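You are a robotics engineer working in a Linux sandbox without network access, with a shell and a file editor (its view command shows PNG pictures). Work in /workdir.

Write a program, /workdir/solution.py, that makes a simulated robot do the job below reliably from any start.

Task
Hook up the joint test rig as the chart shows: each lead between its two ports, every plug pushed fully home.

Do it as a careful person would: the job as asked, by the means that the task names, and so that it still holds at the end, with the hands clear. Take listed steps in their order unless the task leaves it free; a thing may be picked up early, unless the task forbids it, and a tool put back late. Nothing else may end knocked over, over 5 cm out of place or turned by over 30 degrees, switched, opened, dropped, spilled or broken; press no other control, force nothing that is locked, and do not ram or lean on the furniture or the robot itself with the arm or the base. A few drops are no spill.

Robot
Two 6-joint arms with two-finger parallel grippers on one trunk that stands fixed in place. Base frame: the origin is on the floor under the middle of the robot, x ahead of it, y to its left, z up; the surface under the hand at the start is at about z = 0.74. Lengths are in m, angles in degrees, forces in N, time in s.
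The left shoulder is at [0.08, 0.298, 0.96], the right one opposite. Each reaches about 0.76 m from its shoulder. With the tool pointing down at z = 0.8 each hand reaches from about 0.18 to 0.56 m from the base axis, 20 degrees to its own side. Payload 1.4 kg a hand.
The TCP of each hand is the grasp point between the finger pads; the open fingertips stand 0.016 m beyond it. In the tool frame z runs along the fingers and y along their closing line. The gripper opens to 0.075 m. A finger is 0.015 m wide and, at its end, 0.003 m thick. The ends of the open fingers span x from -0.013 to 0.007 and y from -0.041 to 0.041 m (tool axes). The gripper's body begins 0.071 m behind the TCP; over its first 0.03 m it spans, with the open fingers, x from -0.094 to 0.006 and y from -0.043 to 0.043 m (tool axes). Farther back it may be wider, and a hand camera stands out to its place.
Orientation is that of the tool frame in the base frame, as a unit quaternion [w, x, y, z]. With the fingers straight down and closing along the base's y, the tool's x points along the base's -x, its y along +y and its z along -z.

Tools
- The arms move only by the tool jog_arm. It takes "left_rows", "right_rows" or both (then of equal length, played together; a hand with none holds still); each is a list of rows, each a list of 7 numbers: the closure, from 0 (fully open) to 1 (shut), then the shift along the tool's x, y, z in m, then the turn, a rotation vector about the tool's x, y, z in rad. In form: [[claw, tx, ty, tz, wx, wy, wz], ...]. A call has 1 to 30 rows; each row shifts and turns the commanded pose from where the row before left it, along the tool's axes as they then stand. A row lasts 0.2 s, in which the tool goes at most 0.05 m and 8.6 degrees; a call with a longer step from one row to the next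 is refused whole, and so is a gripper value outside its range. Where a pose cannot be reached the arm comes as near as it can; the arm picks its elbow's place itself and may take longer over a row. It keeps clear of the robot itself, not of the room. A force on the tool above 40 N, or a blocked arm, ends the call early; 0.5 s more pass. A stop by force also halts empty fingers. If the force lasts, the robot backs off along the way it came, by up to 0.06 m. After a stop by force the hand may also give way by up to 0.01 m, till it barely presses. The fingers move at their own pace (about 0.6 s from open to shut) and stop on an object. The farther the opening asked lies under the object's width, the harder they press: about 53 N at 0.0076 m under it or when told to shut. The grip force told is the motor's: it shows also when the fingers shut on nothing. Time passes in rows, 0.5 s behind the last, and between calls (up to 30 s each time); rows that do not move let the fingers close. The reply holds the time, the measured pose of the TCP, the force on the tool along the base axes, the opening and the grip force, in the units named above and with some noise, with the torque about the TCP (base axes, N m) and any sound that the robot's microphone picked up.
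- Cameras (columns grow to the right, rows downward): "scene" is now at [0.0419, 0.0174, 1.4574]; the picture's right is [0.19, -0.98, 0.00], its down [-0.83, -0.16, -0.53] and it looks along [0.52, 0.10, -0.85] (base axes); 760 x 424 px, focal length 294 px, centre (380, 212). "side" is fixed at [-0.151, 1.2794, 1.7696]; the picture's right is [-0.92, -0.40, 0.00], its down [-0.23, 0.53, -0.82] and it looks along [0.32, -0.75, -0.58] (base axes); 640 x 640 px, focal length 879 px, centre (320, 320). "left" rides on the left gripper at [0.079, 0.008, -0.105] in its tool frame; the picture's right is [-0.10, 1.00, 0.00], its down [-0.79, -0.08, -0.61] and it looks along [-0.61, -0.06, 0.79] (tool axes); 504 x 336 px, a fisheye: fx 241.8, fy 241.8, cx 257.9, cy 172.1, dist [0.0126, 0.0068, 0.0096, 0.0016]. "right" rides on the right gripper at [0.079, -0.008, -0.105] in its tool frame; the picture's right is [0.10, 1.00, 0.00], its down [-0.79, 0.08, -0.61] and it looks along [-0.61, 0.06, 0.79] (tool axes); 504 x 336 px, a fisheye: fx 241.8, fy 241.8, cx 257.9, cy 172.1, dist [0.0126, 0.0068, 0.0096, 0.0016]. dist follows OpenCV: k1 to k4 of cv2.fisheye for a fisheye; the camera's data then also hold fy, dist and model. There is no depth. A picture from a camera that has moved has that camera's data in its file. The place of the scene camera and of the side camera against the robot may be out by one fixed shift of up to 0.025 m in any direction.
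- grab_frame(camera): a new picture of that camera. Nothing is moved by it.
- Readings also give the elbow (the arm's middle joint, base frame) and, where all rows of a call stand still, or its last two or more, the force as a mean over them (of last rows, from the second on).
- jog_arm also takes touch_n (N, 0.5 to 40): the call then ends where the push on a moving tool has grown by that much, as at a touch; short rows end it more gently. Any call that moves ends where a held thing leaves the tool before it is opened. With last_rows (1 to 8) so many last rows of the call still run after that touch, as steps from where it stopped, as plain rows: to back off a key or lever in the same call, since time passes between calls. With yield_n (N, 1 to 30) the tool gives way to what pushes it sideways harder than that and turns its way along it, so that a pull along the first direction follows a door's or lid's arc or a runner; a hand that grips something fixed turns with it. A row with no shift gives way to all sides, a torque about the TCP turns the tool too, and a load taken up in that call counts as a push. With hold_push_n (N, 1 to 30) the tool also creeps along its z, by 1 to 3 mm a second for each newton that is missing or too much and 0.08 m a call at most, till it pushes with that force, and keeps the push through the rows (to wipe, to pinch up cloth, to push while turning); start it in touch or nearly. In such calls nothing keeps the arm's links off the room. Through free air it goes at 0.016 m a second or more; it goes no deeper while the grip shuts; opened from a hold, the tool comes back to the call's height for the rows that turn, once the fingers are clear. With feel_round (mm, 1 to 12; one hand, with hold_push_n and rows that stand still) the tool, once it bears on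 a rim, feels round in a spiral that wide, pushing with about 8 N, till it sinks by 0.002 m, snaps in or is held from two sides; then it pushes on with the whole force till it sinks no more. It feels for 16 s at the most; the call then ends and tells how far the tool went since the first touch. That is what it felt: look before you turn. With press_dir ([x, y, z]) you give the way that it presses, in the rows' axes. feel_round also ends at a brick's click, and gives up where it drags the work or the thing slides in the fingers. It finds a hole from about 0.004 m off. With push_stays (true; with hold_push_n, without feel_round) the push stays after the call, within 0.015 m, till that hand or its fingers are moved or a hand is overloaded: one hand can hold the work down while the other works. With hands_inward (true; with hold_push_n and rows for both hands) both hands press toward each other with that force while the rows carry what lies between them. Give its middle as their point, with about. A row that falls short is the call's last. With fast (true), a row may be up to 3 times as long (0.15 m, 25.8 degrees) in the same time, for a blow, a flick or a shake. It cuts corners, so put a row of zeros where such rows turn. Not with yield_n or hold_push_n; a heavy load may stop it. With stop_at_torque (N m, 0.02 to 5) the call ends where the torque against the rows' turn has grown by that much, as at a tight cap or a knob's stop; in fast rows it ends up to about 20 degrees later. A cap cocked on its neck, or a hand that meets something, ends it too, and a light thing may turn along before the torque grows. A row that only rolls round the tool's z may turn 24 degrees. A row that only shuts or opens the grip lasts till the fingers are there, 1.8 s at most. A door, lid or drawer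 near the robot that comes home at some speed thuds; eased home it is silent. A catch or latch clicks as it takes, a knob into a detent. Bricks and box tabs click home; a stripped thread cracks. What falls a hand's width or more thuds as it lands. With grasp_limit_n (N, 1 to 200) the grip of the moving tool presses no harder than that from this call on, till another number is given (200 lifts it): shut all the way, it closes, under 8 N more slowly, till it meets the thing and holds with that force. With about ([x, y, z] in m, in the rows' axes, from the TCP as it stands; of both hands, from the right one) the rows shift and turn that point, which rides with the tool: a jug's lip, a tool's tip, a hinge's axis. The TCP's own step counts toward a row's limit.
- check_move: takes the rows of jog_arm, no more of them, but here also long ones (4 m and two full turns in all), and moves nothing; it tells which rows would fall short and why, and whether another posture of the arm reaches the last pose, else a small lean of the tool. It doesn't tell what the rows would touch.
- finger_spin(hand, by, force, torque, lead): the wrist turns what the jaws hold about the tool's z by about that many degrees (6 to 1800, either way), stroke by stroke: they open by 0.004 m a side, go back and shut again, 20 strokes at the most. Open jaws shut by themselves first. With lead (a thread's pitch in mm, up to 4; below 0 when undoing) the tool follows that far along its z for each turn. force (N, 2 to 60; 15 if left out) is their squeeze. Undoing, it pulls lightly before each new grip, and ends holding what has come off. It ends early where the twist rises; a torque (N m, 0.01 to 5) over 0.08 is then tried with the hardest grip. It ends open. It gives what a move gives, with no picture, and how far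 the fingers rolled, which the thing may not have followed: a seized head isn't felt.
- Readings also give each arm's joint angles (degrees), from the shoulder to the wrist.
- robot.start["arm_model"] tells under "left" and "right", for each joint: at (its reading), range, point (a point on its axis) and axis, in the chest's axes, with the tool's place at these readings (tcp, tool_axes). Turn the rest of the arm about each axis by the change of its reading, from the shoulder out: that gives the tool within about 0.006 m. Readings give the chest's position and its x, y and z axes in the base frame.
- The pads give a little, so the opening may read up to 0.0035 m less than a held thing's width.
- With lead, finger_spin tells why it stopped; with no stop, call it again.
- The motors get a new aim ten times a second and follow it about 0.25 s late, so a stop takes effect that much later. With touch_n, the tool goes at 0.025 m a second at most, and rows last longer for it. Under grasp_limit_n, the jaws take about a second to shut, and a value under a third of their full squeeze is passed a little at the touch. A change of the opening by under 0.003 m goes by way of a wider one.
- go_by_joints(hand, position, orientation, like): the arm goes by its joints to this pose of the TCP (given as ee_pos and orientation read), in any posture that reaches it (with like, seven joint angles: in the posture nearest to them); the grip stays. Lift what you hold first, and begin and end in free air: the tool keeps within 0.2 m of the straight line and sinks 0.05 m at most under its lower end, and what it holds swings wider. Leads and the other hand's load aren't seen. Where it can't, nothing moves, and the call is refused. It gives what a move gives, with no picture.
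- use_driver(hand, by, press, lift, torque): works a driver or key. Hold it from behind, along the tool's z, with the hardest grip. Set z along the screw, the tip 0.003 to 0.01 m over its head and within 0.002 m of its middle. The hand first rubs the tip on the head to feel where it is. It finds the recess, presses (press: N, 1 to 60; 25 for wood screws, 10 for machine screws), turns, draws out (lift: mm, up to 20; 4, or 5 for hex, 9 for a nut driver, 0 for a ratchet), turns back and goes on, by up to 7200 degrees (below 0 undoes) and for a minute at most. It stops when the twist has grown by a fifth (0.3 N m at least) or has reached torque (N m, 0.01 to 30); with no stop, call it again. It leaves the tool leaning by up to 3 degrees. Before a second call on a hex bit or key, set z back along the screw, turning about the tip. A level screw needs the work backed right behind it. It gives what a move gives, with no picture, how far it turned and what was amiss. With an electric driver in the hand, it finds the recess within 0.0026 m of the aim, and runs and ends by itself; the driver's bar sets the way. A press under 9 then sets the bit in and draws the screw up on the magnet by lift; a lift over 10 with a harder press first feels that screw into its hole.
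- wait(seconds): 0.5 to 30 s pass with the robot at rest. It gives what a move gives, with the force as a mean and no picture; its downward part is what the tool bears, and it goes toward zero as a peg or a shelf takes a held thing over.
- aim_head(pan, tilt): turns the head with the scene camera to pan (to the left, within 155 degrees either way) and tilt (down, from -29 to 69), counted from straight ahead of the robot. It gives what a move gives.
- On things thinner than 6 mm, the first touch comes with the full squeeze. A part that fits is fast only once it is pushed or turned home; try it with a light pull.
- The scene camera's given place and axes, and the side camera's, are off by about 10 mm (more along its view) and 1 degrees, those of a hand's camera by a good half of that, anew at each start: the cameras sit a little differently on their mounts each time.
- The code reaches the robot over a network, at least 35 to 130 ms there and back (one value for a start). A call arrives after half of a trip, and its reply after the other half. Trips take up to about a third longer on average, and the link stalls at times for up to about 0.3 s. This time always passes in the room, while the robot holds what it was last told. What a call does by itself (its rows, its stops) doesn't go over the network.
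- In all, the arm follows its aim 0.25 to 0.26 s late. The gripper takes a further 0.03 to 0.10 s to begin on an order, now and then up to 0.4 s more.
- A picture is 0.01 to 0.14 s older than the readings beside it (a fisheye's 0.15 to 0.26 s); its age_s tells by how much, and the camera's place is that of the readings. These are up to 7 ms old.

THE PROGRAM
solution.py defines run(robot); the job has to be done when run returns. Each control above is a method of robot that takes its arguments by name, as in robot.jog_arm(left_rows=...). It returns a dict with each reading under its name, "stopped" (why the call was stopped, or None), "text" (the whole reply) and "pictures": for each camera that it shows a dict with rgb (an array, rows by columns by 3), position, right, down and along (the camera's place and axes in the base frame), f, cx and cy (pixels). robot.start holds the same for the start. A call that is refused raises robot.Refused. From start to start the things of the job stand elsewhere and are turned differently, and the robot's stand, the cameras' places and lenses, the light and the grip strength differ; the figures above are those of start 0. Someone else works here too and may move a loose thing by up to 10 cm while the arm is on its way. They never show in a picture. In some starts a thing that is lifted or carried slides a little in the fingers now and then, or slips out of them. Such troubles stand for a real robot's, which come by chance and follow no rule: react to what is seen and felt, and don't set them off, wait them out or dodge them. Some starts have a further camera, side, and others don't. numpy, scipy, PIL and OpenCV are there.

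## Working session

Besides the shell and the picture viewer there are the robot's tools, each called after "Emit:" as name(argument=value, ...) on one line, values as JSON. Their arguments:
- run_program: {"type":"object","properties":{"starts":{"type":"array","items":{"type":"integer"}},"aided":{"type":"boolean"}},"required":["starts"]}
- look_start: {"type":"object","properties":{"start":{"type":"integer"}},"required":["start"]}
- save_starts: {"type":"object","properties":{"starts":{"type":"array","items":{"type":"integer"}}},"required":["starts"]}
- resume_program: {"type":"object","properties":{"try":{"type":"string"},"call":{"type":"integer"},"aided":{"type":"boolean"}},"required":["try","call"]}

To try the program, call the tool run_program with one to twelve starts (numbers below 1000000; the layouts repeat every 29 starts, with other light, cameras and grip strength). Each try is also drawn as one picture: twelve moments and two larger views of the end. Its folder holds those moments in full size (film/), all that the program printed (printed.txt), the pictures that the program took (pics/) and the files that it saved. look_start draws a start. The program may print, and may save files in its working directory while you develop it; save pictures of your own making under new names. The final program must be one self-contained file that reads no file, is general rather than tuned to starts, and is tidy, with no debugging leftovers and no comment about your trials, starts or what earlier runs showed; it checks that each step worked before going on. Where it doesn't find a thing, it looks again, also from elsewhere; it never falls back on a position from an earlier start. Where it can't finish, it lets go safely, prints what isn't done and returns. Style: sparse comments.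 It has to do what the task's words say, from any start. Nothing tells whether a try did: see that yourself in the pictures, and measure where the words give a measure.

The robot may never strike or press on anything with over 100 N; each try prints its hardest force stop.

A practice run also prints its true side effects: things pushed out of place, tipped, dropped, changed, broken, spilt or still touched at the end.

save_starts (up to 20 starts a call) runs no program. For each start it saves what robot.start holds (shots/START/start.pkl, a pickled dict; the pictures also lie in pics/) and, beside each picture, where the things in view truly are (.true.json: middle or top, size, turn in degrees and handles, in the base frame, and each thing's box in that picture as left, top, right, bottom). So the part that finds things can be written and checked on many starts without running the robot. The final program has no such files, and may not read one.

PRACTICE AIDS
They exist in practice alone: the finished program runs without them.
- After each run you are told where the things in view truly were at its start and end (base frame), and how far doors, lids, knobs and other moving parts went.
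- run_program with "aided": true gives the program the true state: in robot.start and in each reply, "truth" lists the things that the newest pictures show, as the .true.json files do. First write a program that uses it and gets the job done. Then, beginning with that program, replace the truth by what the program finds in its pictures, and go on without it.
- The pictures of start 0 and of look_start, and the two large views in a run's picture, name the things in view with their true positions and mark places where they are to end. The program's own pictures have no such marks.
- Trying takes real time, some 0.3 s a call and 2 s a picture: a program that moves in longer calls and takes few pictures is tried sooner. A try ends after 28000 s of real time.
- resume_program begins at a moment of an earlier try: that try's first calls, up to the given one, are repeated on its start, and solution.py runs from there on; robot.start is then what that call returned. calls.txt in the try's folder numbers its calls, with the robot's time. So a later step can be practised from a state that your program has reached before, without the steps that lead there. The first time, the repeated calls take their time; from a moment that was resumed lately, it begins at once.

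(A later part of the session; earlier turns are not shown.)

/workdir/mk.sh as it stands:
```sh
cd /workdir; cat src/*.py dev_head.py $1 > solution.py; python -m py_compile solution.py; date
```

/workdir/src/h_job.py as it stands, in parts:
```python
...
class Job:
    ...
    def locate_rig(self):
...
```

```bash
cd /workdir && cat src/h_job.py dev_head.py
```

```text
# ---------------------------------------------------------------- the job

PUSH_WAY = np.array([1, 0, -0.2])
ENTRY_OFFSETS = np.array([(0, 0, 0), (0, 0, 0), (0, 0, -1.5), (0, 0, 1.5), (0, 1.5, 0), (0, -1.5, 0)]) * MM
REMEMBERED = 0.62


def spread(x, y, z, roll, pitch, yaw):
    """A pose's covariance from its deviations in mm and degrees."""
    return np.diag([x * MM, y * MM, z * MM, roll * DEG, pitch * DEG, yaw * DEG]) ** 2


def raised(T, height):
    return pose((0, 0, height)) @ T


def tilt_of(tool):
    return np.arctan2(-tool[2, 0], -tool[2, 2])


def off_ray(picture, point, other):
    """How far other is from the camera's ray through point."""
    eye = picture.camera[:3, 3]
    return np.linalg.norm(np.cross(unit(point - eye), other - eye))


class Plug:
    """A loose plug, or something that looked like one."""

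    def __init__(self, colour, place):
        self.colour, self.pose = colour, place
        self.covariance = None
        self.anchored = True
        self.score = self.belief = 0
        self.misses, self.failures = 0, []

    @property
    def middle(self):
        return body_middle(self.pose)

    @property
    def trust(self):
        return max(self.score, self.belief) - 0.25 * self.misses


class Job:
    def __init__(self, robot):
        self.robot = robot
        self.arms = [Arm(robot, 'left'), Arm(robot, 'right')]
        self.reaches = {}
        self.seated = set()
        self.plugs = []
        self.moves = dict.fromkeys(CHART, 0)
        self.head = None
        self.random = np.random.default_rng(0)

    # ------------------------------------------------------------ looking

    def locate_rig(self):
        for arm in self.arms:
            arm.park()
        for pan, tilt in ((0, 55), (0, 48), (12, 60), (-12, 52)):
            self.robot.aim_head(pan=pan, tilt=tilt)
            picture = Picture(self.robot.grab_frame(camera='scene')['pictures']['scene'])
            rig = find_rig(picture)
            if rig is not None:
                camera = inverse(rig) @ picture.given
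                support, step, _ = fit_rig(picture, camera, spread(8, 8, 8, 1, 1, 1), np.zeros(6))
                print('head support', support)
                if support > 0.4:
                    break
        else:
            raise Trouble('the rig was not found')
        self.head = camera @ small_pose(step)
        for arm in self.arms:
            arm.tracker = Tracker(arm.chain, rig)
            self.calibrate(arm)
            self.reaches[arm] = Reach(arm)

    def calibrate(self, arm):
        """Looks at the rig from a few sides, till the hand camera has pinned it down twice."""
        arm.set_opening(40 * MM)
        good = 0
        for x, y, z, tilt in ((-0.2, 0.1, 0.13, 15), (-0.12, 0.14, 0.1, 35), (-0.17, 0.04, 0.12, 25), (-0.15, 0.2, 0.15, 10)):
            arm.move(pose((x, y * arm.sign, z), hand_axes(0, tilt * DEG)), speed=0.22)
            good += arm.look(self.seated).support > 0
            if good == 2:
                break
        self.withdraw(arm)
        if not good:
            raise Trouble(f'the {arm.side} hand camera does not find the rig')

    def free_count(self, colour):
        return len(set(CHART[colour]) - self.seated)

    def register(self, picture, colour):
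        """Adds the loose plugs of a colour that the picture shows to those that are known."""
        for score, place in find_plugs(picture, colour):
            middle = body_middle(place)
            if any(off_ray(picture, middle, body_middle(pose(port_point(port)))) < 14 * MM for port in self.seated & set(CHART[colour])):
                continue
            plug = next((p for p in self.plugs if p.colour == colour and off_ray(picture, middle, p.middle) < 10 * MM), None)
            if plug is None:
                plug = Plug(colour, place)
                self.plugs.append(plug)
            elif score > 0.65 and abs(wrap(yaw_of(place) - yaw_of(plug.pose))) > 25 * DEG:
                plug.pose = place
            plug.score = max(plug.score, score)
            if picture.dist is not None and score > 0.5:
                plug.belief = max(plug.belief, score)

    def loose(self, colour):
        plugs = sorted((p for p in self.plugs if p.colour == colour and p.trust > 0.4), key=lambda p: -p.trust)
        return plugs[:self.free_count(colour)]

    def survey(self):
        scene = Picture(self.robot.grab_frame(camera='scene')['pictures']['scene'])
        scene.camera = self.head
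        sort_colours(scene)
        self.plugs = [plug for plug in self.plugs if plug.belief or plug.misses]
        for plug in self.plugs:
            plug.score = 0
        for colour in CHART:
            if self.free_count(colour):
                self.register(scene, colour)
        loose = [plug for colour in CHART for plug in self.loose(colour)]
        for plug in self.plugs:
            plug.belief = REMEMBERED * (plug in loose)
        note('survey', scene, loose=[(p.colour, p.pose) for p in loose], scores=' '.join(f'{p.colour[:3]}{p.score:.2f}' for p in loose if p.score < 0.7))
        return scene, loose

    def overlook(self, arm, point):
        """A picture of this place from as steeply above as the arm can manage."""
        radial = point - arm.shoulder()
        for tilt in range(0, 51, 5):
            axes = hand_axes(0.7 * np.arctan2(radial[1], radial[0]), tilt * DEG)
            eye, ray = axes @ arm.mount[:3, 3], axes @ (-0.3, 0, 1)
            tool = pose(point - ray * (point[2] - eye[2] - 0.11) / ray[2] - eye, axes)
            if clearance(tool, self.seated) > 15 * MM and arm.ease(tool) > 6 * DEG:
                break
        arm.set_opening(50 * MM)
        arm.move(tool, speed=0.2)
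        return arm.look(self.seated)

    def search(self):
        """Goes over the table with the hand cameras, for plugs that the head does not see."""
        for arm, spots in zip(self.arms, (((-0.1, 0.3), (-0.1, 0.15), (-0.1, 0), (-0.24, 0.15)), ((-0.1, -0.27), (-0.1, -0.12), (-0.24, -0.15)))):
            for x, y in spots:
                missing = [colour for colour in CHART if len(self.loose(colour)) < self.free_count(colour)]
                if missing:
                    picture = self.overlook(arm, np.array([x, y, HALF_WIDTH]))
                    note('search', picture)
                    for colour in missing:
                        self.register(picture, colour)
            self.withdraw(arm)

    def inspect(self):
        """Checks the seated plugs from close by; one that is not fully home counts as loose again."""
        for arm, ports in zip(self.arms, ((('MOTOR', 'ENCODER', 'BRAKE'), ('X1', 'X2', 'X3')), (('STOP', 'SUPPLY'), ('X4', 'X5')))):
            for group in ports:
                picture = self.overlook(arm, np.mean([port_point(port) for port in group], axis=0) - (0.05, 0, 0))
                for port in self.seated & set(group) if picture.support else ():
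                    plug = Plug(LEAD_OF[port], pose(port_point(port)))
                    plug.covariance = spread(5, 0.7, 0.7, 10, 2, 3)
                    seen = self.refit(picture, plug, wide=True)
                    print('  inspect', port, seen, round(plug.pose[0, 3] / MM, 1), round(score_plug(picture, plug.colour, plug.pose[None])[0], 2))
                    if seen and plug.pose[0, 3] < -4 * MM:
                        plug.belief = 1
                        self.plugs.append(plug)
                        self.seated.remove(port)
                    elif not seen and score_plug(picture, plug.colour, plug.pose[None])[0] < 0.15:
                        self.seated.remove(port)
            self.withdraw(arm)

    def refit(self, picture, plug, wide=False):
        start = search_plug(picture, plug.colour, plug.pose, plug.covariance, self.random) if wide else plug.pose
        T = inverse(picture.camera)
        view, covariance, body, relief = fit_plug(picture, plug.colour, T @ plug.pose, plug.covariance, T @ start)
        note('sight', picture, plug.colour, view, body=body, relief=relief, plug=picture.camera @ view)
        if body + 0.4 * relief < 0.6:
            return False
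        plug.pose, plug.anchored = picture.camera @ view, picture.support > 0
        plug.covariance = covariance + spread(0.6, 0.6, 0.6, 0.7, 0.7, 0.7)
        return True

    def first_sight(self, arm, plug):
        """Finds the plug anew from above; gives the cables round it."""
        picture = self.overlook(arm, plug.middle)
        score, place = seek_plug(picture, plug.colour, plug.middle)
        if score < 0.45:
            note('lost', picture, score=score)
            plug.misses += 1
            self.register(picture, plug.colour)
            raise Trouble('the plug is not where it was')
        ray = place[:3, :3].T @ unit(picture.camera[:3, 3] - body_middle(place))
        plug.pose, plug.covariance = place, spread(2, 2, 1, 6, 10, 5)
        plug.covariance[:3, :3] += np.outer(ray, ray) * (6 * MM) ** 2
        plug.anchored = picture.support > 0
        self.refit(picture, plug)
        plug.covariance = plug.covariance + spread(1.5, 1.5, 1.5, 2, 3, 1.5)
        return cables_near(picture, plug.colour, plug.pose)

    def next_sight(self, arm, plug, wide=False):
        picture = arm.look(self.seated)
        if not plug.anchored or not picture.support:
            plug.covariance = plug.covariance + spread(2, 2, 2, 0, 0, 1)
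        if not plug.anchored:
            plug.pose = picture.camera @ inverse(picture.expected) @ plug.pose
        for growth in (1, 10, None):
            if self.refit(picture, plug, wide or growth != 1):
                return
            if growth:
                plug.covariance = plug.covariance + growth * spread(3, 3, 3, 5, 8, 5)
        raise Trouble('the plug was lost from sight')

    def measure_grip(self, arm, colour, held, fresh=False):
        """The plug's pose in the hand and in the rig frame."""
        picture = arm.look(self.seated)
        view = inverse(arm.mount) @ held
        marks = Marks()
        add_border(marks, picture, colour, BLACK, view, relief_outline(inverse(view)[:3, 3]), 3)
        if fresh or len(marks.points) < 6 or np.median(np.abs(marks.errors(picture, view))) > 0.6:
            near, far = spread(0.6, 0.5, 0.7, 0.5, 2, 0.5) * (1 + 2 * fresh), spread(4, 0.5, 2.5, 0.5, 10, 0.5)
            for prior, least in ((near, 0.15), (far, 0.35)):
                found = search_plug(picture, colour, picture.camera @ view, far, self.random) if prior is far else picture.camera @ view
                fitted, _, body, relief = fit_plug(picture, colour, view, prior, inverse(picture.camera) @ found)
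                note('refit', picture, colour, fitted, body=body, relief=relief, change=inverse(view) @ fitted)
                if relief > 0.7 and body > least or body > 0.6:
                    view = fitted
                    break
            else:
                if not fresh:
                    raise Trouble('the plug has slipped')
        note('held', picture, colour, view, held=GRIPS[0].tool @ arm.mount @ view, plug=picture.camera @ view)
        return arm.mount @ view, picture.camera @ view

    # ------------------------------------------------------------ handling

    def choose_grip(self, arm, plug, cables, port, grips):
        def cost(grip):
            fits = grip.inserts and (port is None or clearance(pose(port_point(port)) @ grip.tool, ()) > 3 * MM)
            return grip_cost(arm, plug, grip, cables, self.seated) + DETOUR * (port is not None and not fits)

        grip = min(grips, key=cost)
        print('  grip', GRIPS.index(grip), round(cost(grip), 2), np.round(grip.covered(np.max(list(cables.values()), axis=0)), 2))
        if cost(grip) == np.inf:
            raise Trouble('this hand cannot get at the plug')
        return grip

    def fetch(self, arm, plug, port):
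        """Takes the plug; gives the grip and the plug's pose in the hand."""
        plug.failures.append((arm, None))
        cables = self.first_sight(arm, plug)
        grip = self.choose_grip(arm, plug, cables, port, GRIPS)
        plug.failures[-1] = arm, grip

        def goal(height):
            return raised(grip.on(plug.pose), height * MM + max(0, HALF_WIDTH - plug.middle[2]) * plug.anchored)

        # A cable along the plug's top is pushed off by coming down with shut fingers and opening them there.
        parting = not grip.tail and grip.covered(np.max(list(cables.values()), axis=0))[0] > 0.2
        arm.set_opening(3 * MM if parting else grip.opening)
        arm.move(goal(95), goal(58), speed=0.15)
        self.next_sight(arm, plug, wide=True)
        if reach_cost(arm, goal(0), self.seated) == np.inf:
            raise Trouble('the plug lies otherwise')
        arm.move(goal(24), speed=0.08)
        self.next_sight(arm, plug)
        for height in (18, 13.5, 13) if parting else (17,):
            arm.creep(goal(height))
        arm.set_opening(grip.opening)
        for height in (13, 13, 9, 6) if parting else (11, 6):
            arm.creep(goal(height))
        self.next_sight(arm, plug)
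        for height in (3, 0.7, 0, 0, 0):
            arm.creep(goal(height))
            error = rotation([0, 0, -yaw_of(plug.pose)]) @ (arm.tool() - goal(0))[:3, 3]
            print('  creep', height, error / MM)
            if height < 1 and np.all(np.abs(error) < np.array([2, 3, 1.2]) * MM):
                break
        if error[2] > 4.5 * MM:
            raise Trouble('the fingers rest on something')
        held = inverse(arm.tool()) @ plug.pose
        arm.grip(0)
        print('  width', arm.opening / MM)
        if not grip.widths[0] < arm.opening < grip.widths[1]:
            raise Trouble(f'the fingers shut to {arm.opening / MM:.1f} mm')
        nose = unit(held[:3, 0] * (1, 0, 1))
        side = np.array([0, np.sign(grip.axes[1, 1]), 0])
        return grip, pose(held[:3, 3] * (1, 0, 1), np.column_stack([nose, side, np.cross(nose, side)]))

    def carry(self, arm, held, goal, height):
        """Takes the hand to goal, with the plug passing at this height and clear of the rig."""
        first = arm.tool()
        tools = [raised(first, np.clip(height - (first @ held)[2, 3], 0, 20 * MM))]
        if (first @ held)[0, 3] > -25 * MM or clearance(tools[0], self.seated) < min(clearance(first, self.seated), 5 * MM):
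            tools[0] = pose((-25 * MM, 0, 3 * MM)) @ first
        for end in (first, goal):
            x, _, z = (end @ held)[:3, 3]
            tools.append(pose((min(0, -50 * MM - x), 0, height - z)) @ end)
        arm.move(*tools, goal, speed=0.08)

    def choose_place(self, arm, held, costs):
        """The hand's pose that lays the held plug at the cheapest of PLACES that it can reach."""
        def resting(middle, yaw):
            tool = lying(middle, yaw) @ inverse(held)
            tool = tool @ pose(axes=rotation([0, tilt_of(tool) - np.clip(tilt_of(tool), 0, 45 * DEG), 0]))
            lowest = min(apply(tool @ held, [(0, 0, 0), (-BODY_LENGTH, 0, 0)])[:, 2].min() - HALF_WIDTH,
                         apply(tool, HAND_POINTS)[:, 2].min() - 2 * MM)
            return raised(tool, -lowest)

        here = arm.tool() @ held
        best = np.inf, resting((min(body_middle(here)[0], -0.075), body_middle(here)[1], HALF_WIDTH), yaw_of(here))
        options = sorted((cost + abs(yaw) / 40, index, yaw) for index, cost in enumerate(costs) for yaw in (0, 30, -30, 60, -60, 90, -90))
        for cost, index, yaw in options[:600]:
            if cost > best[0]:
                break
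            tool = resting(PLACES[index], yaw * DEG)
            best = min(best, (cost + reach_cost(arm, tool, self.seated), tool), key=lambda option: option[0])
        return best[1]

    def lay_down(self, arm, plug, held, costs, lowest):
        tool = self.choose_place(arm, held, costs)
        print('  lay down at', fmt(tool @ held))
        height = np.interp(np.linalg.norm((tool - arm.tool())[:2, 3]), (0.04, 0.12), (lowest, 2 * lowest))
        self.carry(arm, held, raised(tool, 0.6 * lowest), height)
        arm.move(raised(tool, 4 * MM), speed=0.025)
        self.moves[plug.colour] += 1
        plug.pose, plug.failures, plug.misses = tool @ held, [], 0
        arm.grip(38 * MM)
        arm.move(raised(arm.tool(), 20 * MM), speed=0.05)
        arm.set_opening(65 * MM)

    def withdraw(self, arm):
        """Lets go of whatever the hand holds and takes the arm out of the head's view."""
        if arm.opening < 20 * MM and arm.claw > 0.97:
            arm.grip(arm.opening + 14 * MM)
        if arm.parked:
            return
        tool = arm.tool()
        arm.move(pose((-8 * MM, 0, 30 * MM)) @ tool, pose((-30 * MM, 0, max(0.17 - tool[2, 3], 0.04))) @ tool, strict=False)
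        arm.park()

    def push(self, arm, held, place, forces):
        """Commands that keep the held plug level at place while it pushes with each of these forces."""
        return [arm.pressing(pose(place) @ inverse(held), force * PUSH_WAY, place + (6 * MM, 0, 0)) for force in forces]

    def inserts(self, arm, held, port):
        tool = pose(port_point(port)) @ inverse(held)
        return 20 * DEG < tilt_of(tool) < 51 * DEG and tool[1, 1] > 0 and clearance(tool, self.seated) > 1.5 * MM and arm.ease(tool) > DEG

    def enter(self, arm, colour, held, port):
        """Gets the nose into the port, on a line along which the shoulder keeps turning one way."""
        radial = port_point(port) - arm.shoulder()
        angle = np.arctan2(radial[1], radial[0])
        way = np.array([1, -np.copysign(np.tan(max(0, 20 * DEG - abs(angle))), angle), 0])
        for offset in ENTRY_OFFSETS:
            mouth = port_point(port) + offset

            def goal(depth):
                return pose(mouth + depth * MM * way - (NOSE_LENGTH, 0, 0)) @ inverse(held)

            if not self.inserts(arm, held, port):
                raise Trouble('the plug sits askew in the fingers')
            arm.move(goal(-24), speed=0.05)
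            for depth in (-18, -14, -10):
                arm.creep(goal(depth))
            held, _ = self.measure_grip(arm, colour, held)
            for depth in (-7, -4, -2):
                arm.creep(goal(depth))
            print('  before', ((arm.tool() @ held)[:3, 3] - port_point(port)) / MM)
            arm.creep(goal(2), 0.5)
            print('  land', ((arm.tool() @ held)[:3, 3] - port_point(port)) / MM)
            arm.play([q + arm.lag for q in self.push(arm, held, mouth - (8 * MM, 0, 0), (1, 2, 3, 4, 5))])
            arm.shake(self.push(arm, held, mouth - (6 * MM, 0, 0), (5, 6, 7, 7, 7)))
            pushed, place = self.measure_grip(arm, colour, held)
            if place[0, 3] > -8.3 * MM:
                return pushed
            arm.play(self.push(arm, held, mouth - (15 * MM, 0, 0), (4, 2, 0, -1, -1, 0)))
            ray = unit(pushed[:3, 3] - arm.mount[:3, 3])
            held = pose(-np.clip(place[0, 3] + NOSE_LENGTH - 0.3 * MM, -3 * MM, 3 * MM) * ray) @ pushed
        raise Trouble('the plug does not enter')

    def push_home(self, arm, colour, held, port):
        home = port_point(port) - (1.5 * MM, 0, 0)
        arm.heard = ''
        for most in (21, 25, 30):
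            arm.play(self.push(arm, held, home, np.r_[np.linspace(8, most, 5), [most] * 5, np.linspace(most, 0, 7)]))
            print('  push', most, arm.heard)
            if 'snap' in arm.heard:
                break
        arm.play(self.push(arm, held, home, (-2, -4, -5, -5, -5, -5)))
        depth = self.measure_grip(arm, colour, held)[1][0, 3]
        if depth < (-5.5 if 'snap' in arm.heard else -2) * MM:
            arm.play(self.push(arm, held, home - (20 * MM, 0, 0), (-5, -5, -3, 0)))
            raise Trouble('the plug did not latch')
        self.seated.add(port)
        arm.play(self.push(arm, held, home, (0, 4, 8, 12, 12, 12, 8, 4, 0)))

    def handle(self, arm, plug, port, costs):
        """Puts a plug into its port; with no port given, or if that fails, lays it at the cheapest of PLACES."""
        grip, held = self.fetch(arm, plug, port)
        if port is not None and grip.inserts and self.inserts(arm, held, port):
            try:
                held, _ = self.measure_grip(arm, plug.colour, held, fresh=True)
                if np.linalg.norm(plug.pose[:3, 3] - port_point(port)) > NOSE_LENGTH:
                    height = np.interp(abs(plug.pose[1, 3] - PORTS[port]), (0.03, 0.12), (0.06, 0.1))
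                    self.carry(arm, held, pose(port_point(port) - (40 * MM, 0, 0)) @ inverse(held), height)
                    held, _ = self.measure_grip(arm, plug.colour, held)
                    held = self.enter(arm, plug.colour, held, port)
                self.push_home(arm, plug.colour, held, port)
            except Trouble as trouble:
                print('  giving up:', trouble)
                if port not in self.seated and arm.opening < 2 * MM:
                    raise
        if port in self.seated:
            self.plugs.remove(plug)
        else:
            self.lay_down(arm, plug, held, costs, (18 if grip.tail else 40) * MM)

    def step(self):
        """Does the next thing; False if there is nothing to be done."""
        scene, loose = self.survey()
        if len(loose) + len(self.seated) < len(PORTS) and self.searched != self.seated:
            self.searched = set(self.seated)
            self.search()
            return True
        step = Plan(self.reaches, scene, loose, self.seated, self.moves).next_step()
        if step is None:
            return False
        arm, plug, port, costs = step
        print(arm.side, plug.colour, port, fmt(plug.pose))
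        try:
            self.handle(arm, plug, port, costs)
        except Trouble as trouble:
            print('TROUBLE', str(trouble)[:70])
        self.withdraw(arm)
        return True

    def work(self):
        self.locate_rig()
        self.searched = None
        for _ in range(30):
            if len(self.seated) == len(PORTS):
                self.inspect()
                if len(self.seated) == len(PORTS):
                    break
            if not self.step():
                break
        self.survey()
        print('seated', len(self.seated), 'missing', set(PORTS) - self.seated)


def run(robot):
    Job(robot).work()


import pickle, time, builtins
np.set_printoptions(suppress=True, linewidth=200, precision=2)
LOG = []; TXT = open('log.txt', 'w'); CUR = {}
def print(*a):
    builtins.print(*a, file=TXT, flush=True)
    if str(a[0]).startswith(('seated', 'Not', 'All')): builtins.print(*a)
class Rec:
    def __init__(s, robot): s.robot = robot; s.start = robot.start; s.Refused = robot.Refused; s.calls = 0
    def __getattr__(s, k):
        def call(**kw):
            s.calls += 1; r = getattr(s.robot, k)(**kw)
            if k == 'grab_frame': s.last = r; s.cam = kw['camera']
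            else:
                s.clock = r.get('clock')
                for l in r['text'].split('\n'):
                    if l.startswith('heard') and 'snap' not in l: print('   ', l)
            return r
        return call
def fmt(T):
    if isinstance(T, np.ndarray) and T.shape == (4, 4):
        return '[' + ' '.join(f'{v:.1f}' for v in np.r_[T[:3, 3] * 1e3, Rotation.from_matrix(T[:3, :3]).as_euler('xyz') / DEG]) + ']'
    if isinstance(T, list): return ''
    return f'{T:.2f}' if isinstance(T, (float, np.floating)) else str(T)
def note(tag, picture, colour=None, view=None, **kw):
    rec = CUR['rec']; job = CUR['job']; data = dict(rec.last['pictures'][rec.cam]); data['rgb'] = cv2.imencode('.png', data['rgb'])[1]
    e = dict(tag=tag, side=rec.cam, data=data, truth=rec.last.get('truth'), camera=picture.camera, support=getattr(picture, 'support', 0), seated=set(job.seated), colour=colour, view=view, call=rec.calls, **kw)
    for a in job.arms:
        if a.side == rec.cam: e.update(q=a.q, aim=a.aim, mount=a.mount, state=a.tracker.state.copy(), opening=a.opening, force=a.reply[a.side + '_ft_force'])
    print(f"  {len(LOG)} c{rec.calls} t{rec.clock:.0f} {tag} s{e['support']:.2f}", ' '.join(f'{k} {fmt(v)}' for k, v in kw.items()))
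    LOG.append(e)
_init = Job.__init__
def init(self, robot): CUR['job'] = self; _init(self, robot)
Job.__init__ = init
_run = run
def run(robot):
    CUR['rec'] = Rec(robot)
    try: _run(CUR['rec'])
    finally: pickle.dump(LOG, open('log.pkl', 'wb'))
```

```bash
cd /workdir && python - <<'EOF'
import re
s=open('src/h_job.py').read()
s=s.replace("""        self.head = None
        self.random""","""        self.head = self.searched = None
        self.random""")
s=s.replace("""        self.locate_rig()
        self.searched = None
        for _ in range(30):""","""        self.locate_rig()
        for _ in range(40):""")
open('src/h_job.py','w').write(s)
EOF
sh mk.sh; cat show.py lib.py | head -120
```

```text
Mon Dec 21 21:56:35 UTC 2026
from lib import *
def logof(run): return pickle.load(open(glob.glob(f'/workdir/runs/{run.split("_")[0]}_start{run.split("_")[1]}/log.pkl')[0],'rb'))
def load(e):
    d=dict(e['data']); d['rgb']=cv2.imdecode(d['rgb'],1); pic=Picture(d); pic.camera=e['camera']; pic.support=e['support']
    if 'mount' in e: 
        whole=pic.free; pic.free=whole&1-cv2.dilate(gripper_mask(pic,e['mount'],e['opening']),np.ones((5,5),np.uint8)); sort_colours(pic); pic.rigfree=pic.free; pic.free=whole&1-gripper_mask(pic,e['mount'],e['opening']+2*MM)
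    else: sort_colours(pic)
    return pic
def tile(e,k,s,marks=True):
    pic=load(e)
    if e['side']=='scene':
        s=s or 1.75; im=canvas(pic,s)
        if marks:
          for c,p in e.get('loose',[]): dots(im,pic.project(apply(inverse(pic.camera),apply(p,[[.008,0,0],[.016,0,0]]))),(255,0,255),s,2)
        u=(pic.project(apply(inverse(pic.camera),[-.13,.02,0]))*s).astype(int); im=im[max(0,u[1]-int(80*s)):u[1]+int(88*s),max(0,u[0]-int(165*s)):u[0]+int(165*s)].copy()
    else:
        s=s or 3; im=canvas(pic,s)
        if e['view'] is not None and marks:
            draw_plug(im,pic,pic.camera@e['view'],s); m=Marks(); eye=inverse(e['view'])[:3,3]; add_border(m,pic,e['colour'],OWN,e['view'],plug_outline(eye,1.5*MM),1.5); add_border(m,pic,e['colour'],BLACK,e['view'],relief_outline(eye),1.5); dots(im,m.pixels,(0,255,0),s)
        dots(im,pic.project(apply(inverse(pic.camera),np.array([port_point(n) for n in PORTS]))),(255,255,0),s,2)
        if s>1.6:
            u=(pic.project(apply(inverse(e['mount']),[0,0,.012]))*s).astype(int); im=im[max(0,u[1]-180):u[1]+140,u[0]-160:u[0]+160].copy()
        im=im[::-1,::-1].copy()
    cv2.putText(im,f"{k} {e['tag']}",(2,15),0,.55,(255,255,0)); return im
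if __name__=='__main__':
    ims=[]; s=float(sys.argv[-1]) if sys.argv[-1][0].isdigit() and '_' not in sys.argv[-1] else None; args=sys.argv[1:-1] if s else sys.argv[1:]
    for run,sel in zip(args[::2],args[1::2]):
        L=logof(run); idx=[k for k,e in enumerate(L) if e['tag']==sel] if sel.isalpha() else eval(sel)
        ims+=[tile(L[k],k,s) for k in idx]
    mont(ims,max(1,1750//ims[0].shape[1]),'v/a.png')
import glob, pickle, json, sys, time
exec(''.join(open(f).read() for f in sorted(glob.glob('/workdir/src/*.py'))))
from mont import mont
np.set_printoptions(suppress=True, linewidth=200, precision=2)
def start(i): return pickle.load(open(f'/workdir/shots/{i}/start.pkl','rb'))
def truth(i):
    th={}
    for f in glob.glob(f'/workdir/shots/{i}/pics/*.true.json'):
        for t in json.load(open(f))['things']: th[(t['name'],tuple(t['centre']))]=t
    return list(th.values())
def canvas(pic,s=2): return cv2.resize(pic.raw[...,::-1],None,fx=s,fy=s,interpolation=cv2.INTER_CUBIC)
def dots(im,px,c,s=2,r=1):
    for p in np.atleast_2d(px):
        if np.all(np.abs(p)<3000): cv2.circle(im,tuple(np.round(((p+.5)*s-.5)*16).astype(int).tolist()),r*16,c,-1,cv2.LINE_AA,4)
def draw_rig(im,pic,cam,s=2,taken=()):
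    m=rig_marks(pic,cam,taken,2); T=inverse(cam)
    dots(im,pic.project(apply(T,rig_outline(pic,cam)[0])),(255,0,255),s)
    e=np.abs(m.errors(pic,T)); dots(im,m.pixels[e<1.2],(0,255,0),s); dots(im,m.pixels[e>=1.2],(0,0,255),s)
    dots(im,pic.project(apply(T,np.array([port_point(n) for n in PORTS]))),(255,255,0),s)
def load_pic(path):
    d=json.load(open(path[:-4]+'.json')); d={k:(np.array(v) if isinstance(v,list) else v) for k,v in d.items()}
    d['rgb']=cv2.imread(path)[...,::-1].copy(); return d
def views007(starts=(0,5,6,9,16,28)):
    for i in starts:
        log=pickle.load(open(f'/workdir/runs/007_start{i}/log.pkl','rb'))
        for k,s in enumerate(log['shots']):
            side=s[0]; pic=Picture(s[1]['pictures'][side]); op=s[2][side+'_gripper_width']
            pic.free &= 1-cv2.dilate(gripper_mask(pic,s[5],op),np.ones((5,5),np.uint8))
            pic.camera,pic.support,pic.truth,pic.rec=pose((0,0,.0032))@s[6],s[7],s[1]['truth'],s
            yield i,k,pic
def draw_plug(im,pic,plug,s=2,c=(255,0,255),cam=None):
    T=inverse(pic.camera if cam is None else cam)@plug; p,w=plug_outline(inverse(T)[:3,3])
    dots(im,pic.project(apply(T,p)),c,s); dots(im,pic.project(apply(T,[[0,0,0],[.006,0,0],[.012,0,0]])),(0,255,255),s)
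```

Emit:
run_program(starts=[0,5,6,16], aided=true)

```text
start 0: the program ran to its end; ended at 814 s after 470 calls; force stops 0; side effects: none; picture: runs/018_start0/film.png
truly, at the start (base frame, m): orange lead middle [0.264, 0.119, 0.743]; orange plug middle [0.383, 0.179, 0.748], turned -81.0 degrees; orange plug middle [0.396, 0.1, 0.748], turned -81.0 degrees; green lead middle [0.306, -0.05, 0.745]; green plug middle [0.425, 0.021, 0.748], turned -74.0 degrees; green plug middle [0.431, -0.057, 0.749], turned -75.0 degrees; grey lead middle [0.263, 0.332, 0.743]; grey plug middle [0.378, 0.398, 0.748], turned -78.0 degrees; grey plug middle [0.395, 0.32, 0.748], turned -78.0 degrees; yellow lead middle [0.363, -0.112, 0.744]; yellow plug middle [0.492, -0.144, 0.748], turned -122.0 degrees; yellow plug middle [0.451, -0.212, 0.748], turned -121.0 degrees; blue lead middle [0.37, 0.21, 0.746]; blue plug middle [0.499, 0.181, 0.748], turned -122.0 degrees; blue plug middle [0.457, 0.113, 0.748], turned -122.0 degrees; manifold middle [0.308, -0.348, 0.746], turned -80.0 degrees
truly, at the end (base frame, m): orange lead middle [0.432, 0.287, 0.76]; orange plug middle [0.534, 0.197, 0.775], turned -90.0 degrees; orange plug middle [0.534, 0.374, 0.775], turned -90.0 degrees; green lead middle [0.43, 0.224, 0.757]; green plug middle [0.533, 0.153, 0.775], turned -92.0 degrees; green plug middle [0.533, 0.328, 0.774], turned -87.0 degrees; grey lead middle [0.425, 0.206, 0.771]; grey plug middle [0.533, 0.109, 0.775], turned -90.0 degrees; grey plug middle [0.533, 0.284, 0.775], turned -90.0 degrees; yellow lead middle [0.41, -0.003, 0.757]; yellow plug middle [0.533, 0.065, 0.775], turned -90.0 degrees; yellow plug middle [0.533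, -0.071, 0.775], turned -90.0 degrees; blue lead middle [0.44, -0.078, 0.765]; blue plug middle [0.533, -0.171, 0.775], turned -91.0 degrees; blue plug middle [0.533, 0.02, 0.775], turned -89.0 degrees; coupling middle [0.308, -0.468, 0.749], turned -70.0 degrees
seated 10 missing set()

start 5: the program ran to its end; ended at 1579 s after 916 calls; force stops 0; side effects: none; picture: runs/018_start5/film.png
truly, at the start (base frame, m): orange lead middle [0.309, 0.165, 0.745]; orange plug middle [0.44, 0.166, 0.748], turned -107.0 degrees; orange plug middle [0.421, 0.094, 0.748], turned -106.0 degrees; green lead middle [0.271, -0.07, 0.744]; green plug middle [0.405, -0.106, 0.748], turned -121.0 degrees; green plug middle [0.352, -0.166, 0.748], turned -118.0 degrees; grey lead middle [0.256, 0.208, 0.744]; grey plug middle [0.34, 0.312, 0.748], turned -55.0 degrees; grey plug middle [0.372, 0.256, 0.749], turned -49.0 degrees; yellow lead middle [0.307, -0.245, 0.744]; yellow plug middle [0.436, -0.214, 0.748], turned -94.0 degrees; yellow plug middle [0.431, -0.293, 0.748], turned -94.0 degrees; blue lead middle [0.279, -0.031, 0.747]; blue plug middle [0.391, 0.04, 0.748], turned -75.0 degrees; blue plug middle [0.407, -0.027, 0.749], turned -70.0 degrees; manifold middle [0.258, -0.448, 0.746], turned -80.0 degrees
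truly, at the end (base frame, m): orange lead middle [0.368, 0.166, 0.759]; orange plug middle [0.484, 0.274, 0.775], turned -89.0 degrees; orange plug middle [0.484, 0.097, 0.774], turned -90.0 degrees; green lead middle [0.384, 0.131, 0.759]; green plug middle [0.483, 0.054, 0.775], turned -93.0 degrees; green plug middle [0.483, 0.228, 0.775], turned -86.0 degrees; grey lead middle [0.358, 0.124, 0.755]; grey plug middle [0.483, 0.184, 0.775], turned -90.0 degrees; grey plug middle [0.372, 0.087, 0.75], turned 4.0 degrees; yellow lead middle [0.376, -0.103, 0.759]; yellow plug middle [0.483, -0.171, 0.775], turned -90.0 degrees; yellow plug middle [0.483, -0.035, 0.775], turned -90.0 degrees; blue lead middle [0.401, -0.185, 0.769]; blue plug middle [0.483, -0.271, 0.775], turned -137.0 degrees; blue plug middle [0.483, -0.08, 0.775], turned 91.0 degrees; manifold middle [0.258, -0.448, 0.746], turned -80.0 degrees
seated 9 missing {'X3'}

start 6: the program ran to its end; ended at 1751 s after 1038 calls; force stops 1, the hardest at 40 N; side effects: none; picture: runs/018_start6/film.png
truly, at the start (base frame, m): orange lead middle [0.27, 0.127, 0.745]; orange plug middle [0.379, 0.179, 0.748], turned -85.0 degrees; orange plug middle [0.411, 0.111, 0.748], turned -87.0 degrees; green lead middle [0.362, -0.035, 0.744]; green plug middle [0.49, 0.002, 0.748], turned -92.0 degrees; green plug middle [0.488, -0.078, 0.748], turned -92.0 degrees; grey lead middle [0.301, 0.218, 0.745]; grey plug middle [0.424, 0.286, 0.748], turned -73.0 degrees; grey plug middle [0.425, 0.2, 0.748], turned -80.0 degrees; yellow lead middle [0.346, -0.337, 0.744]; yellow plug middle [0.448, -0.252, 0.748], turned -68.0 degrees; yellow plug middle [0.478, -0.326, 0.748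], turned -68.0 degrees; blue lead middle [0.355, 0.106, 0.744]; blue plug middle [0.494, 0.104, 0.748], turned -103.0 degrees; blue plug middle [0.461, 0.049, 0.748], turned -98.0 degrees; manifold middle [0.308, -0.448, 0.746], turned -80.0 degrees
truly, at the end (base frame, m): orange lead middle [0.416, 0.172, 0.757]; orange plug middle [0.534, 0.274, 0.775], turned -90.0 degrees; orange plug middle [0.534, 0.097, 0.775], turned -91.0 degrees; green lead middle [0.437, 0.117, 0.771]; green plug middle [0.533, 0.053, 0.775], turned -92.0 degrees; green plug middle [0.533, 0.228, 0.774], turned -89.0 degrees; grey lead middle [0.43, 0.103, 0.757]; grey plug middle [0.533, 0.009, 0.774], turned -91.0 degrees; grey plug middle [0.533, 0.184, 0.775], turned -90.0 degrees; yellow lead middle [0.421, -0.09, 0.758]; yellow plug middle [0.533, -0.171, 0.775], turned -92.0 degrees; yellow plug middle [0.533, -0.035, 0.774], turned -90.0 degrees; blue lead middle [0.364, 0.024, 0.756]; blue plug middle [0.344, -0.157, 0.749], turned -17.0 degrees; blue plug middle [0.453, 0.009, 0.749], turned -156.0 degrees; manifold middle [0.308, -0.448, 0.746], turned -80.0 degrees
seated 8 missing {'X5', 'SUPPLY'}

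start 16: the program ran to its end; ended at 1692 s after 960 calls; force stops 0; side effects: none; picture: runs/018_start16/film.png
truly, at the start (base frame, m): orange lead middle [0.321, 0.241, 0.745]; orange plug middle [0.449, 0.195, 0.749], turned -124.0 degrees; orange plug middle [0.407, 0.149, 0.748], turned -119.0 degrees; green lead middle [0.292, -0.05, 0.744]; green plug middle [0.389, 0.04, 0.749], turned -64.0 degrees; green plug middle [0.423, -0.032, 0.748], turned -64.0 degrees; grey lead middle [0.345, 0.277, 0.745]; grey plug middle [0.458, 0.342, 0.748], turned -77.0 degrees; grey plug middle [0.474, 0.28, 0.748], turned -73.0 degrees; yellow lead middle [0.379, -0.279, 0.744]; yellow plug middle [0.496, -0.217, 0.748], turned -80.0 degrees; yellow plug middle [0.51, -0.296, 0.748], turned -80.0 degrees; blue lead middle [0.371, 0.045, 0.744]; blue plug middle [0.492, 0.054, 0.748], turned -91.0 degrees; blue plug middle [0.491, -0.026, 0.748], turned -92.0 degrees; manifold middle [0.308, -0.398, 0.746], turned -80.0 degrees
truly, at the end (base frame, m): orange lead middle [0.413, 0.234, 0.756]; orange plug middle [0.534, 0.324, 0.775], turned -89.0 degrees; orange plug middle [0.534, 0.147, 0.775], turned -90.0 degrees; green lead middle [0.365, -0.019, 0.746]; green plug middle [0.274, 0.019, 0.749], turned 7.0 degrees; green plug middle [0.324, 0.117, 0.749], turned -7.0 degrees; grey lead middle [0.432, 0.15, 0.762]; grey plug middle [0.533, 0.059, 0.775], turned -90.0 degrees; grey plug middle [0.533, 0.233, 0.775], turned -89.0 degrees; yellow lead middle [0.425, -0.049, 0.76]; yellow plug middle [0.533, -0.121, 0.775], turned -92.0 degrees; yellow plug middle [0.533, 0.014, 0.775], turned -89.0 degrees; blue lead middle [0.431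, -0.11, 0.768]; blue plug middle [0.533, -0.221, 0.775], turned -91.0 degrees; blue plug middle [0.533, -0.029, 0.775], turned -89.0 degrees; manifold middle [0.308, -0.398, 0.746], turned -80.0 degrees
seated 8 missing {'X2', 'ENCODER'}
```

```bash
cd /workdir; for s in 0 5; do echo == $s; grep -E '^(left|right|TROUBLE|  giving|  lay|  order|    heard|head|  inspect)' runs/018_start$s/log.txt | cut -c1-110; done
```

```text
== 0
head support 0.788475355504359
  order 10.1 green* orange* yellow blue* grey*
left blue None [-37.2 65.9 8.3 0.0 0.0 -34.0]
  lay down at [-219.5 10.0 8.4 0.0 0.0 0.0]
  order 6.3 green* orange* yellow blue* grey*
left green X2 [-110.0 -85.3 8.3 0.0 0.0 19.0]
  order 6.3 green* orange* yellow blue* grey*
left green ENCODER [-92.8 -177.7 8.3 0.0 0.0 -49.0]
  order 7.6 yellow blue* orange* grey*
left yellow X4 [-42.6 -259.7 8.3 0.0 0.0 -30.0]
  order 6.8 yellow blue* orange* grey*
right yellow STOP [-85.2 -329.1 8.3 0.0 0.0 -34.0]
  order 5.7 blue* orange* grey*
left blue X5 [-179.8 20.0 8.3 0.0 0.0 30.0]
  order 3.9 blue* orange* grey*
right blue SUPPLY [-240.0 104.2 8.3 0.0 0.0 79.0]
  order 3.2 orange* grey*
left grey None [-136.8 214.0 8.3 0.0 0.0 11.0]
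  lay down at [-164.5 240.0 8.3 0.0 0.0 0.0]
  order 1.8 orange* grey*
left orange X1 [-163.6 111.8 8.3 0.0 0.0 30.0]
  order 1.4 orange* grey*
left orange MOTOR [-116.5 -47.5 8.3 0.0 0.0 -45.0]
  giving up: stopped in row 13 (left hand): the held thing left the tool; the commanded pose is now the measur
TROUBLE stopped in row 13 (left hand): the held thing left the tool; the comma
  order 1.3 orange* grey*
left orange MOTOR [-141.2 -58.4 8.3 0.0 0.0 -60.0]
  order 0.6 grey*
left grey BRAKE [-164.5 240.0 8.3 0.0 0.0 0.0]
  order 0.3 grey*
left grey X3 [-145.4 323.2 8.3 0.0 0.0 49.0]
  inspect MOTOR True 0.2 0.89
  inspect ENCODER True -0.1 0.91
  inspect BRAKE True 0.3 0.6
  inspect X2 True 0.0 0.86
  inspect X3 True -0.2 0.72
  inspect X1 True 0.2 0.83
  inspect STOP True -1.3 0.71
  inspect SUPPLY True -0.9 0.9
  inspect X5 True -0.2 0.52
  inspect X4 True 0.0 0.48
== 5
head support 0.7265006969192885
  order 8.3 orange grey* green* yellow* blue*
left grey None [-111.3 257.2 8.3 0.0 0.0 41.0]
  lay down at [-84.5 210.0 8.4 0.0 0.0 0.0]
  order 7.3 orange grey* green* yellow* blue*
left orange MOTOR [-44.0 154.3 8.3 0.0 0.0 -19.0]
  order 6.5 orange green* yellow* blue* grey*
left orange X1 [-63.0 81.3 8.3 0.0 0.0 -19.0]
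  order 6.4 green* yellow* blue* grey*
left green X2 [-80.8 -120.0 8.3 0.0 0.0 -30.0]
  order 5.3 green* yellow* blue* grey*
left blue None [-106.6 65.8 8.3 0.0 0.0 30.0]
  lay down at [-164.5 70.0 8.3 0.0 0.0 0.0]
  order 5.5 green* yellow* blue* grey*
left green ENCODER [-130.2 -190.4 8.3 0.0 0.0 -60.0]
  order 3.0 yellow* blue* grey*
right yellow STOP [-48.1 -224.5 8.3 0.0 0.0 -4.0]
  order 2.9 yellow* blue* grey*
right yellow X4 [-54.5 -304.1 8.3 0.0 0.0 -4.0]
  order 1.9 blue* grey*
right blue X5 [-152.1 27.3 8.3 0.0 0.0 -34.0]
  order 1.9 blue* grey*
right blue SUPPLY [-140.3 91.0 8.3 0.0 0.0 71.0]
  order 1.5 grey*
left grey BRAKE [-124.8 305.7 8.3 0.0 0.0 49.0]
  lay down at [-210.0 155.5 8.3 0.0 0.0 90.0]
  order 4.2 grey*
left grey None [-203.8 140.9 8.3 0.0 0.0 -146.0]
  lay down at [-210.0 135.5 8.4 0.0 0.0 90.0]
  order 0.9 grey
left grey BRAKE [-144.1 310.7 8.3 0.0 0.0 34.0]
  giving up: the plug sits askew in the fingers
  lay down at [-109.5 300.0 8.4 0.0 0.0 0.0]
  order 0.7 grey
left grey BRAKE [-116.6 309.8 8.3 0.0 0.0 26.0]
  order 0.9 grey
right grey X3 [-228.2 141.0 8.3 0.0 0.0 150.0]
TROUBLE the fingers shut to 18.7 mm
  order 3.1 grey
right grey X3 [-227.2 141.4 15.9 -11.9 3.8 133.7]
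  giving up: the plug sits askew in the fingers
  lay down at [-84.5 0.0 8.4 0.0 0.0 0.0]
  order 0.2 grey
right grey X3 [-116.9 85.3 8.3 0.0 0.0 101.0]
TROUBLE the fingers shut to 19.0 mm
  order 1.4 grey
right grey X3 [-112.7 87.7 11.7 -14.0 -2.6 93.0]
TROUBLE the fingers shut to 19.5 mm
  order 2.9 grey
right grey X3 [-118.4 91.8 10.6 -14.3 0.4 98.3]
TROUBLE the fingers shut to 19.3 mm
  order 4.2 grey
right grey X3 [-119.4 91.5 10.6 -17.5 2.1 101.6]
TROUBLE the fingers shut to 19.1 mm
  order 5.1 grey
right grey X3 [-121.6 93.1 9.9 -16.4 2.1 102.2]
TROUBLE the fingers shut to 19.3 mm
  order 6.1 grey
right grey X3 [-120.4 93.5 9.7 -15.0 1.8 100.8]
  lay down at [-84.5 0.0 8.3 0.0 0.0 0.0]
  order 0.0 grey
right grey X3 [-120.4 82.7 8.3 0.0 0.0 97.0]
TROUBLE the fingers shut to 19.2 mm
  order 1.4 grey
right grey X3 [-119.3 85.3 8.8 -19.4 2.0 93.8]
TROUBLE the fingers shut to 19.1 mm
  order 2.5 grey
right grey X3 [-119.5 85.5 8.5 -16.6 3.5 94.4]
TROUBLE the fingers shut to 19.1 mm
  order 3.7 grey
right grey X3 [-120.3 85.3 9.1 -20.6 3.0 94.4]
TROUBLE the fingers shut to 19.3 mm
  order 4.8 grey
right grey X3 [-120.3 85.4 8.7 -12.8 3.4 92.7]
TROUBLE the fingers shut to 18.9 mm
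  order 6.0 grey
left grey None [-121.4 84.6 8.9 -13.1 3.6 93.7]
TROUBLE the fingers shut to 19.3 mm
  order 7.0 grey
left grey None [-121.5 85.1 10.4 37.4 1.4 94.7]
TROUBLE the fingers shut to 19.0 mm
  order 7.5 grey
right grey X3 [-121.6 86.4 10.6 35.7 3.6 95.7]
TROUBLE the fingers shut to 19.3 mm
  order 8.7 grey
right grey X3 [-123.4 86.3 9.1 -16.1 3.8 95.8]
TROUBLE the fingers shut to 19.3 mm
  order 9.6 grey
left grey None [-123.0 87.9 8.3 -14.8 3.3 94.5]
TROUBLE the plug was lost from sight
  order 10.0 grey
left grey None [-123.1 78.1 6.6 -13.2 -24.7 99.9]
TROUBLE the fingers shut to 19.4 mm
  order 10.7 grey
right grey X3 [-119.6 84.3 11.0 41.3 -2.4 91.8]
TROUBLE the fingers shut to 19.4 mm
  order 12.2 grey
right grey X3 [-119.5 88.1 8.6 -14.8 3.5 92.6]
TROUBLE the fingers shut to 19.3 mm
  order 13.9 grey
left grey None [-120.1 88.9 9.0 -15.7 4.6 96.3]
TROUBLE the fingers shut to 19.3 mm
  order 13.4 grey
right grey X3 [-123.0 89.1 9.1 27.5 3.8 95.8]
TROUBLE the fingers shut to 19.2 mm
  order 15.2 grey
left grey None [-122.1 89.5 9.2 -16.7 2.7 96.1]
TROUBLE the fingers shut to 19.3 mm
  order 15.7 grey
right grey None [-123.3 90.1 10.3 26.8 2.6 95.3]
TROUBLE the fingers shut to 19.1 mm
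  order 17.1 grey
right grey None [-122.6 89.2 10.2 -22.2 2.4 95.5]
TROUBLE the fingers shut to 18.1 mm
```

```bash
cd /workdir && python show.py 018_5 survey 1.05
```

```text
(no output)
```

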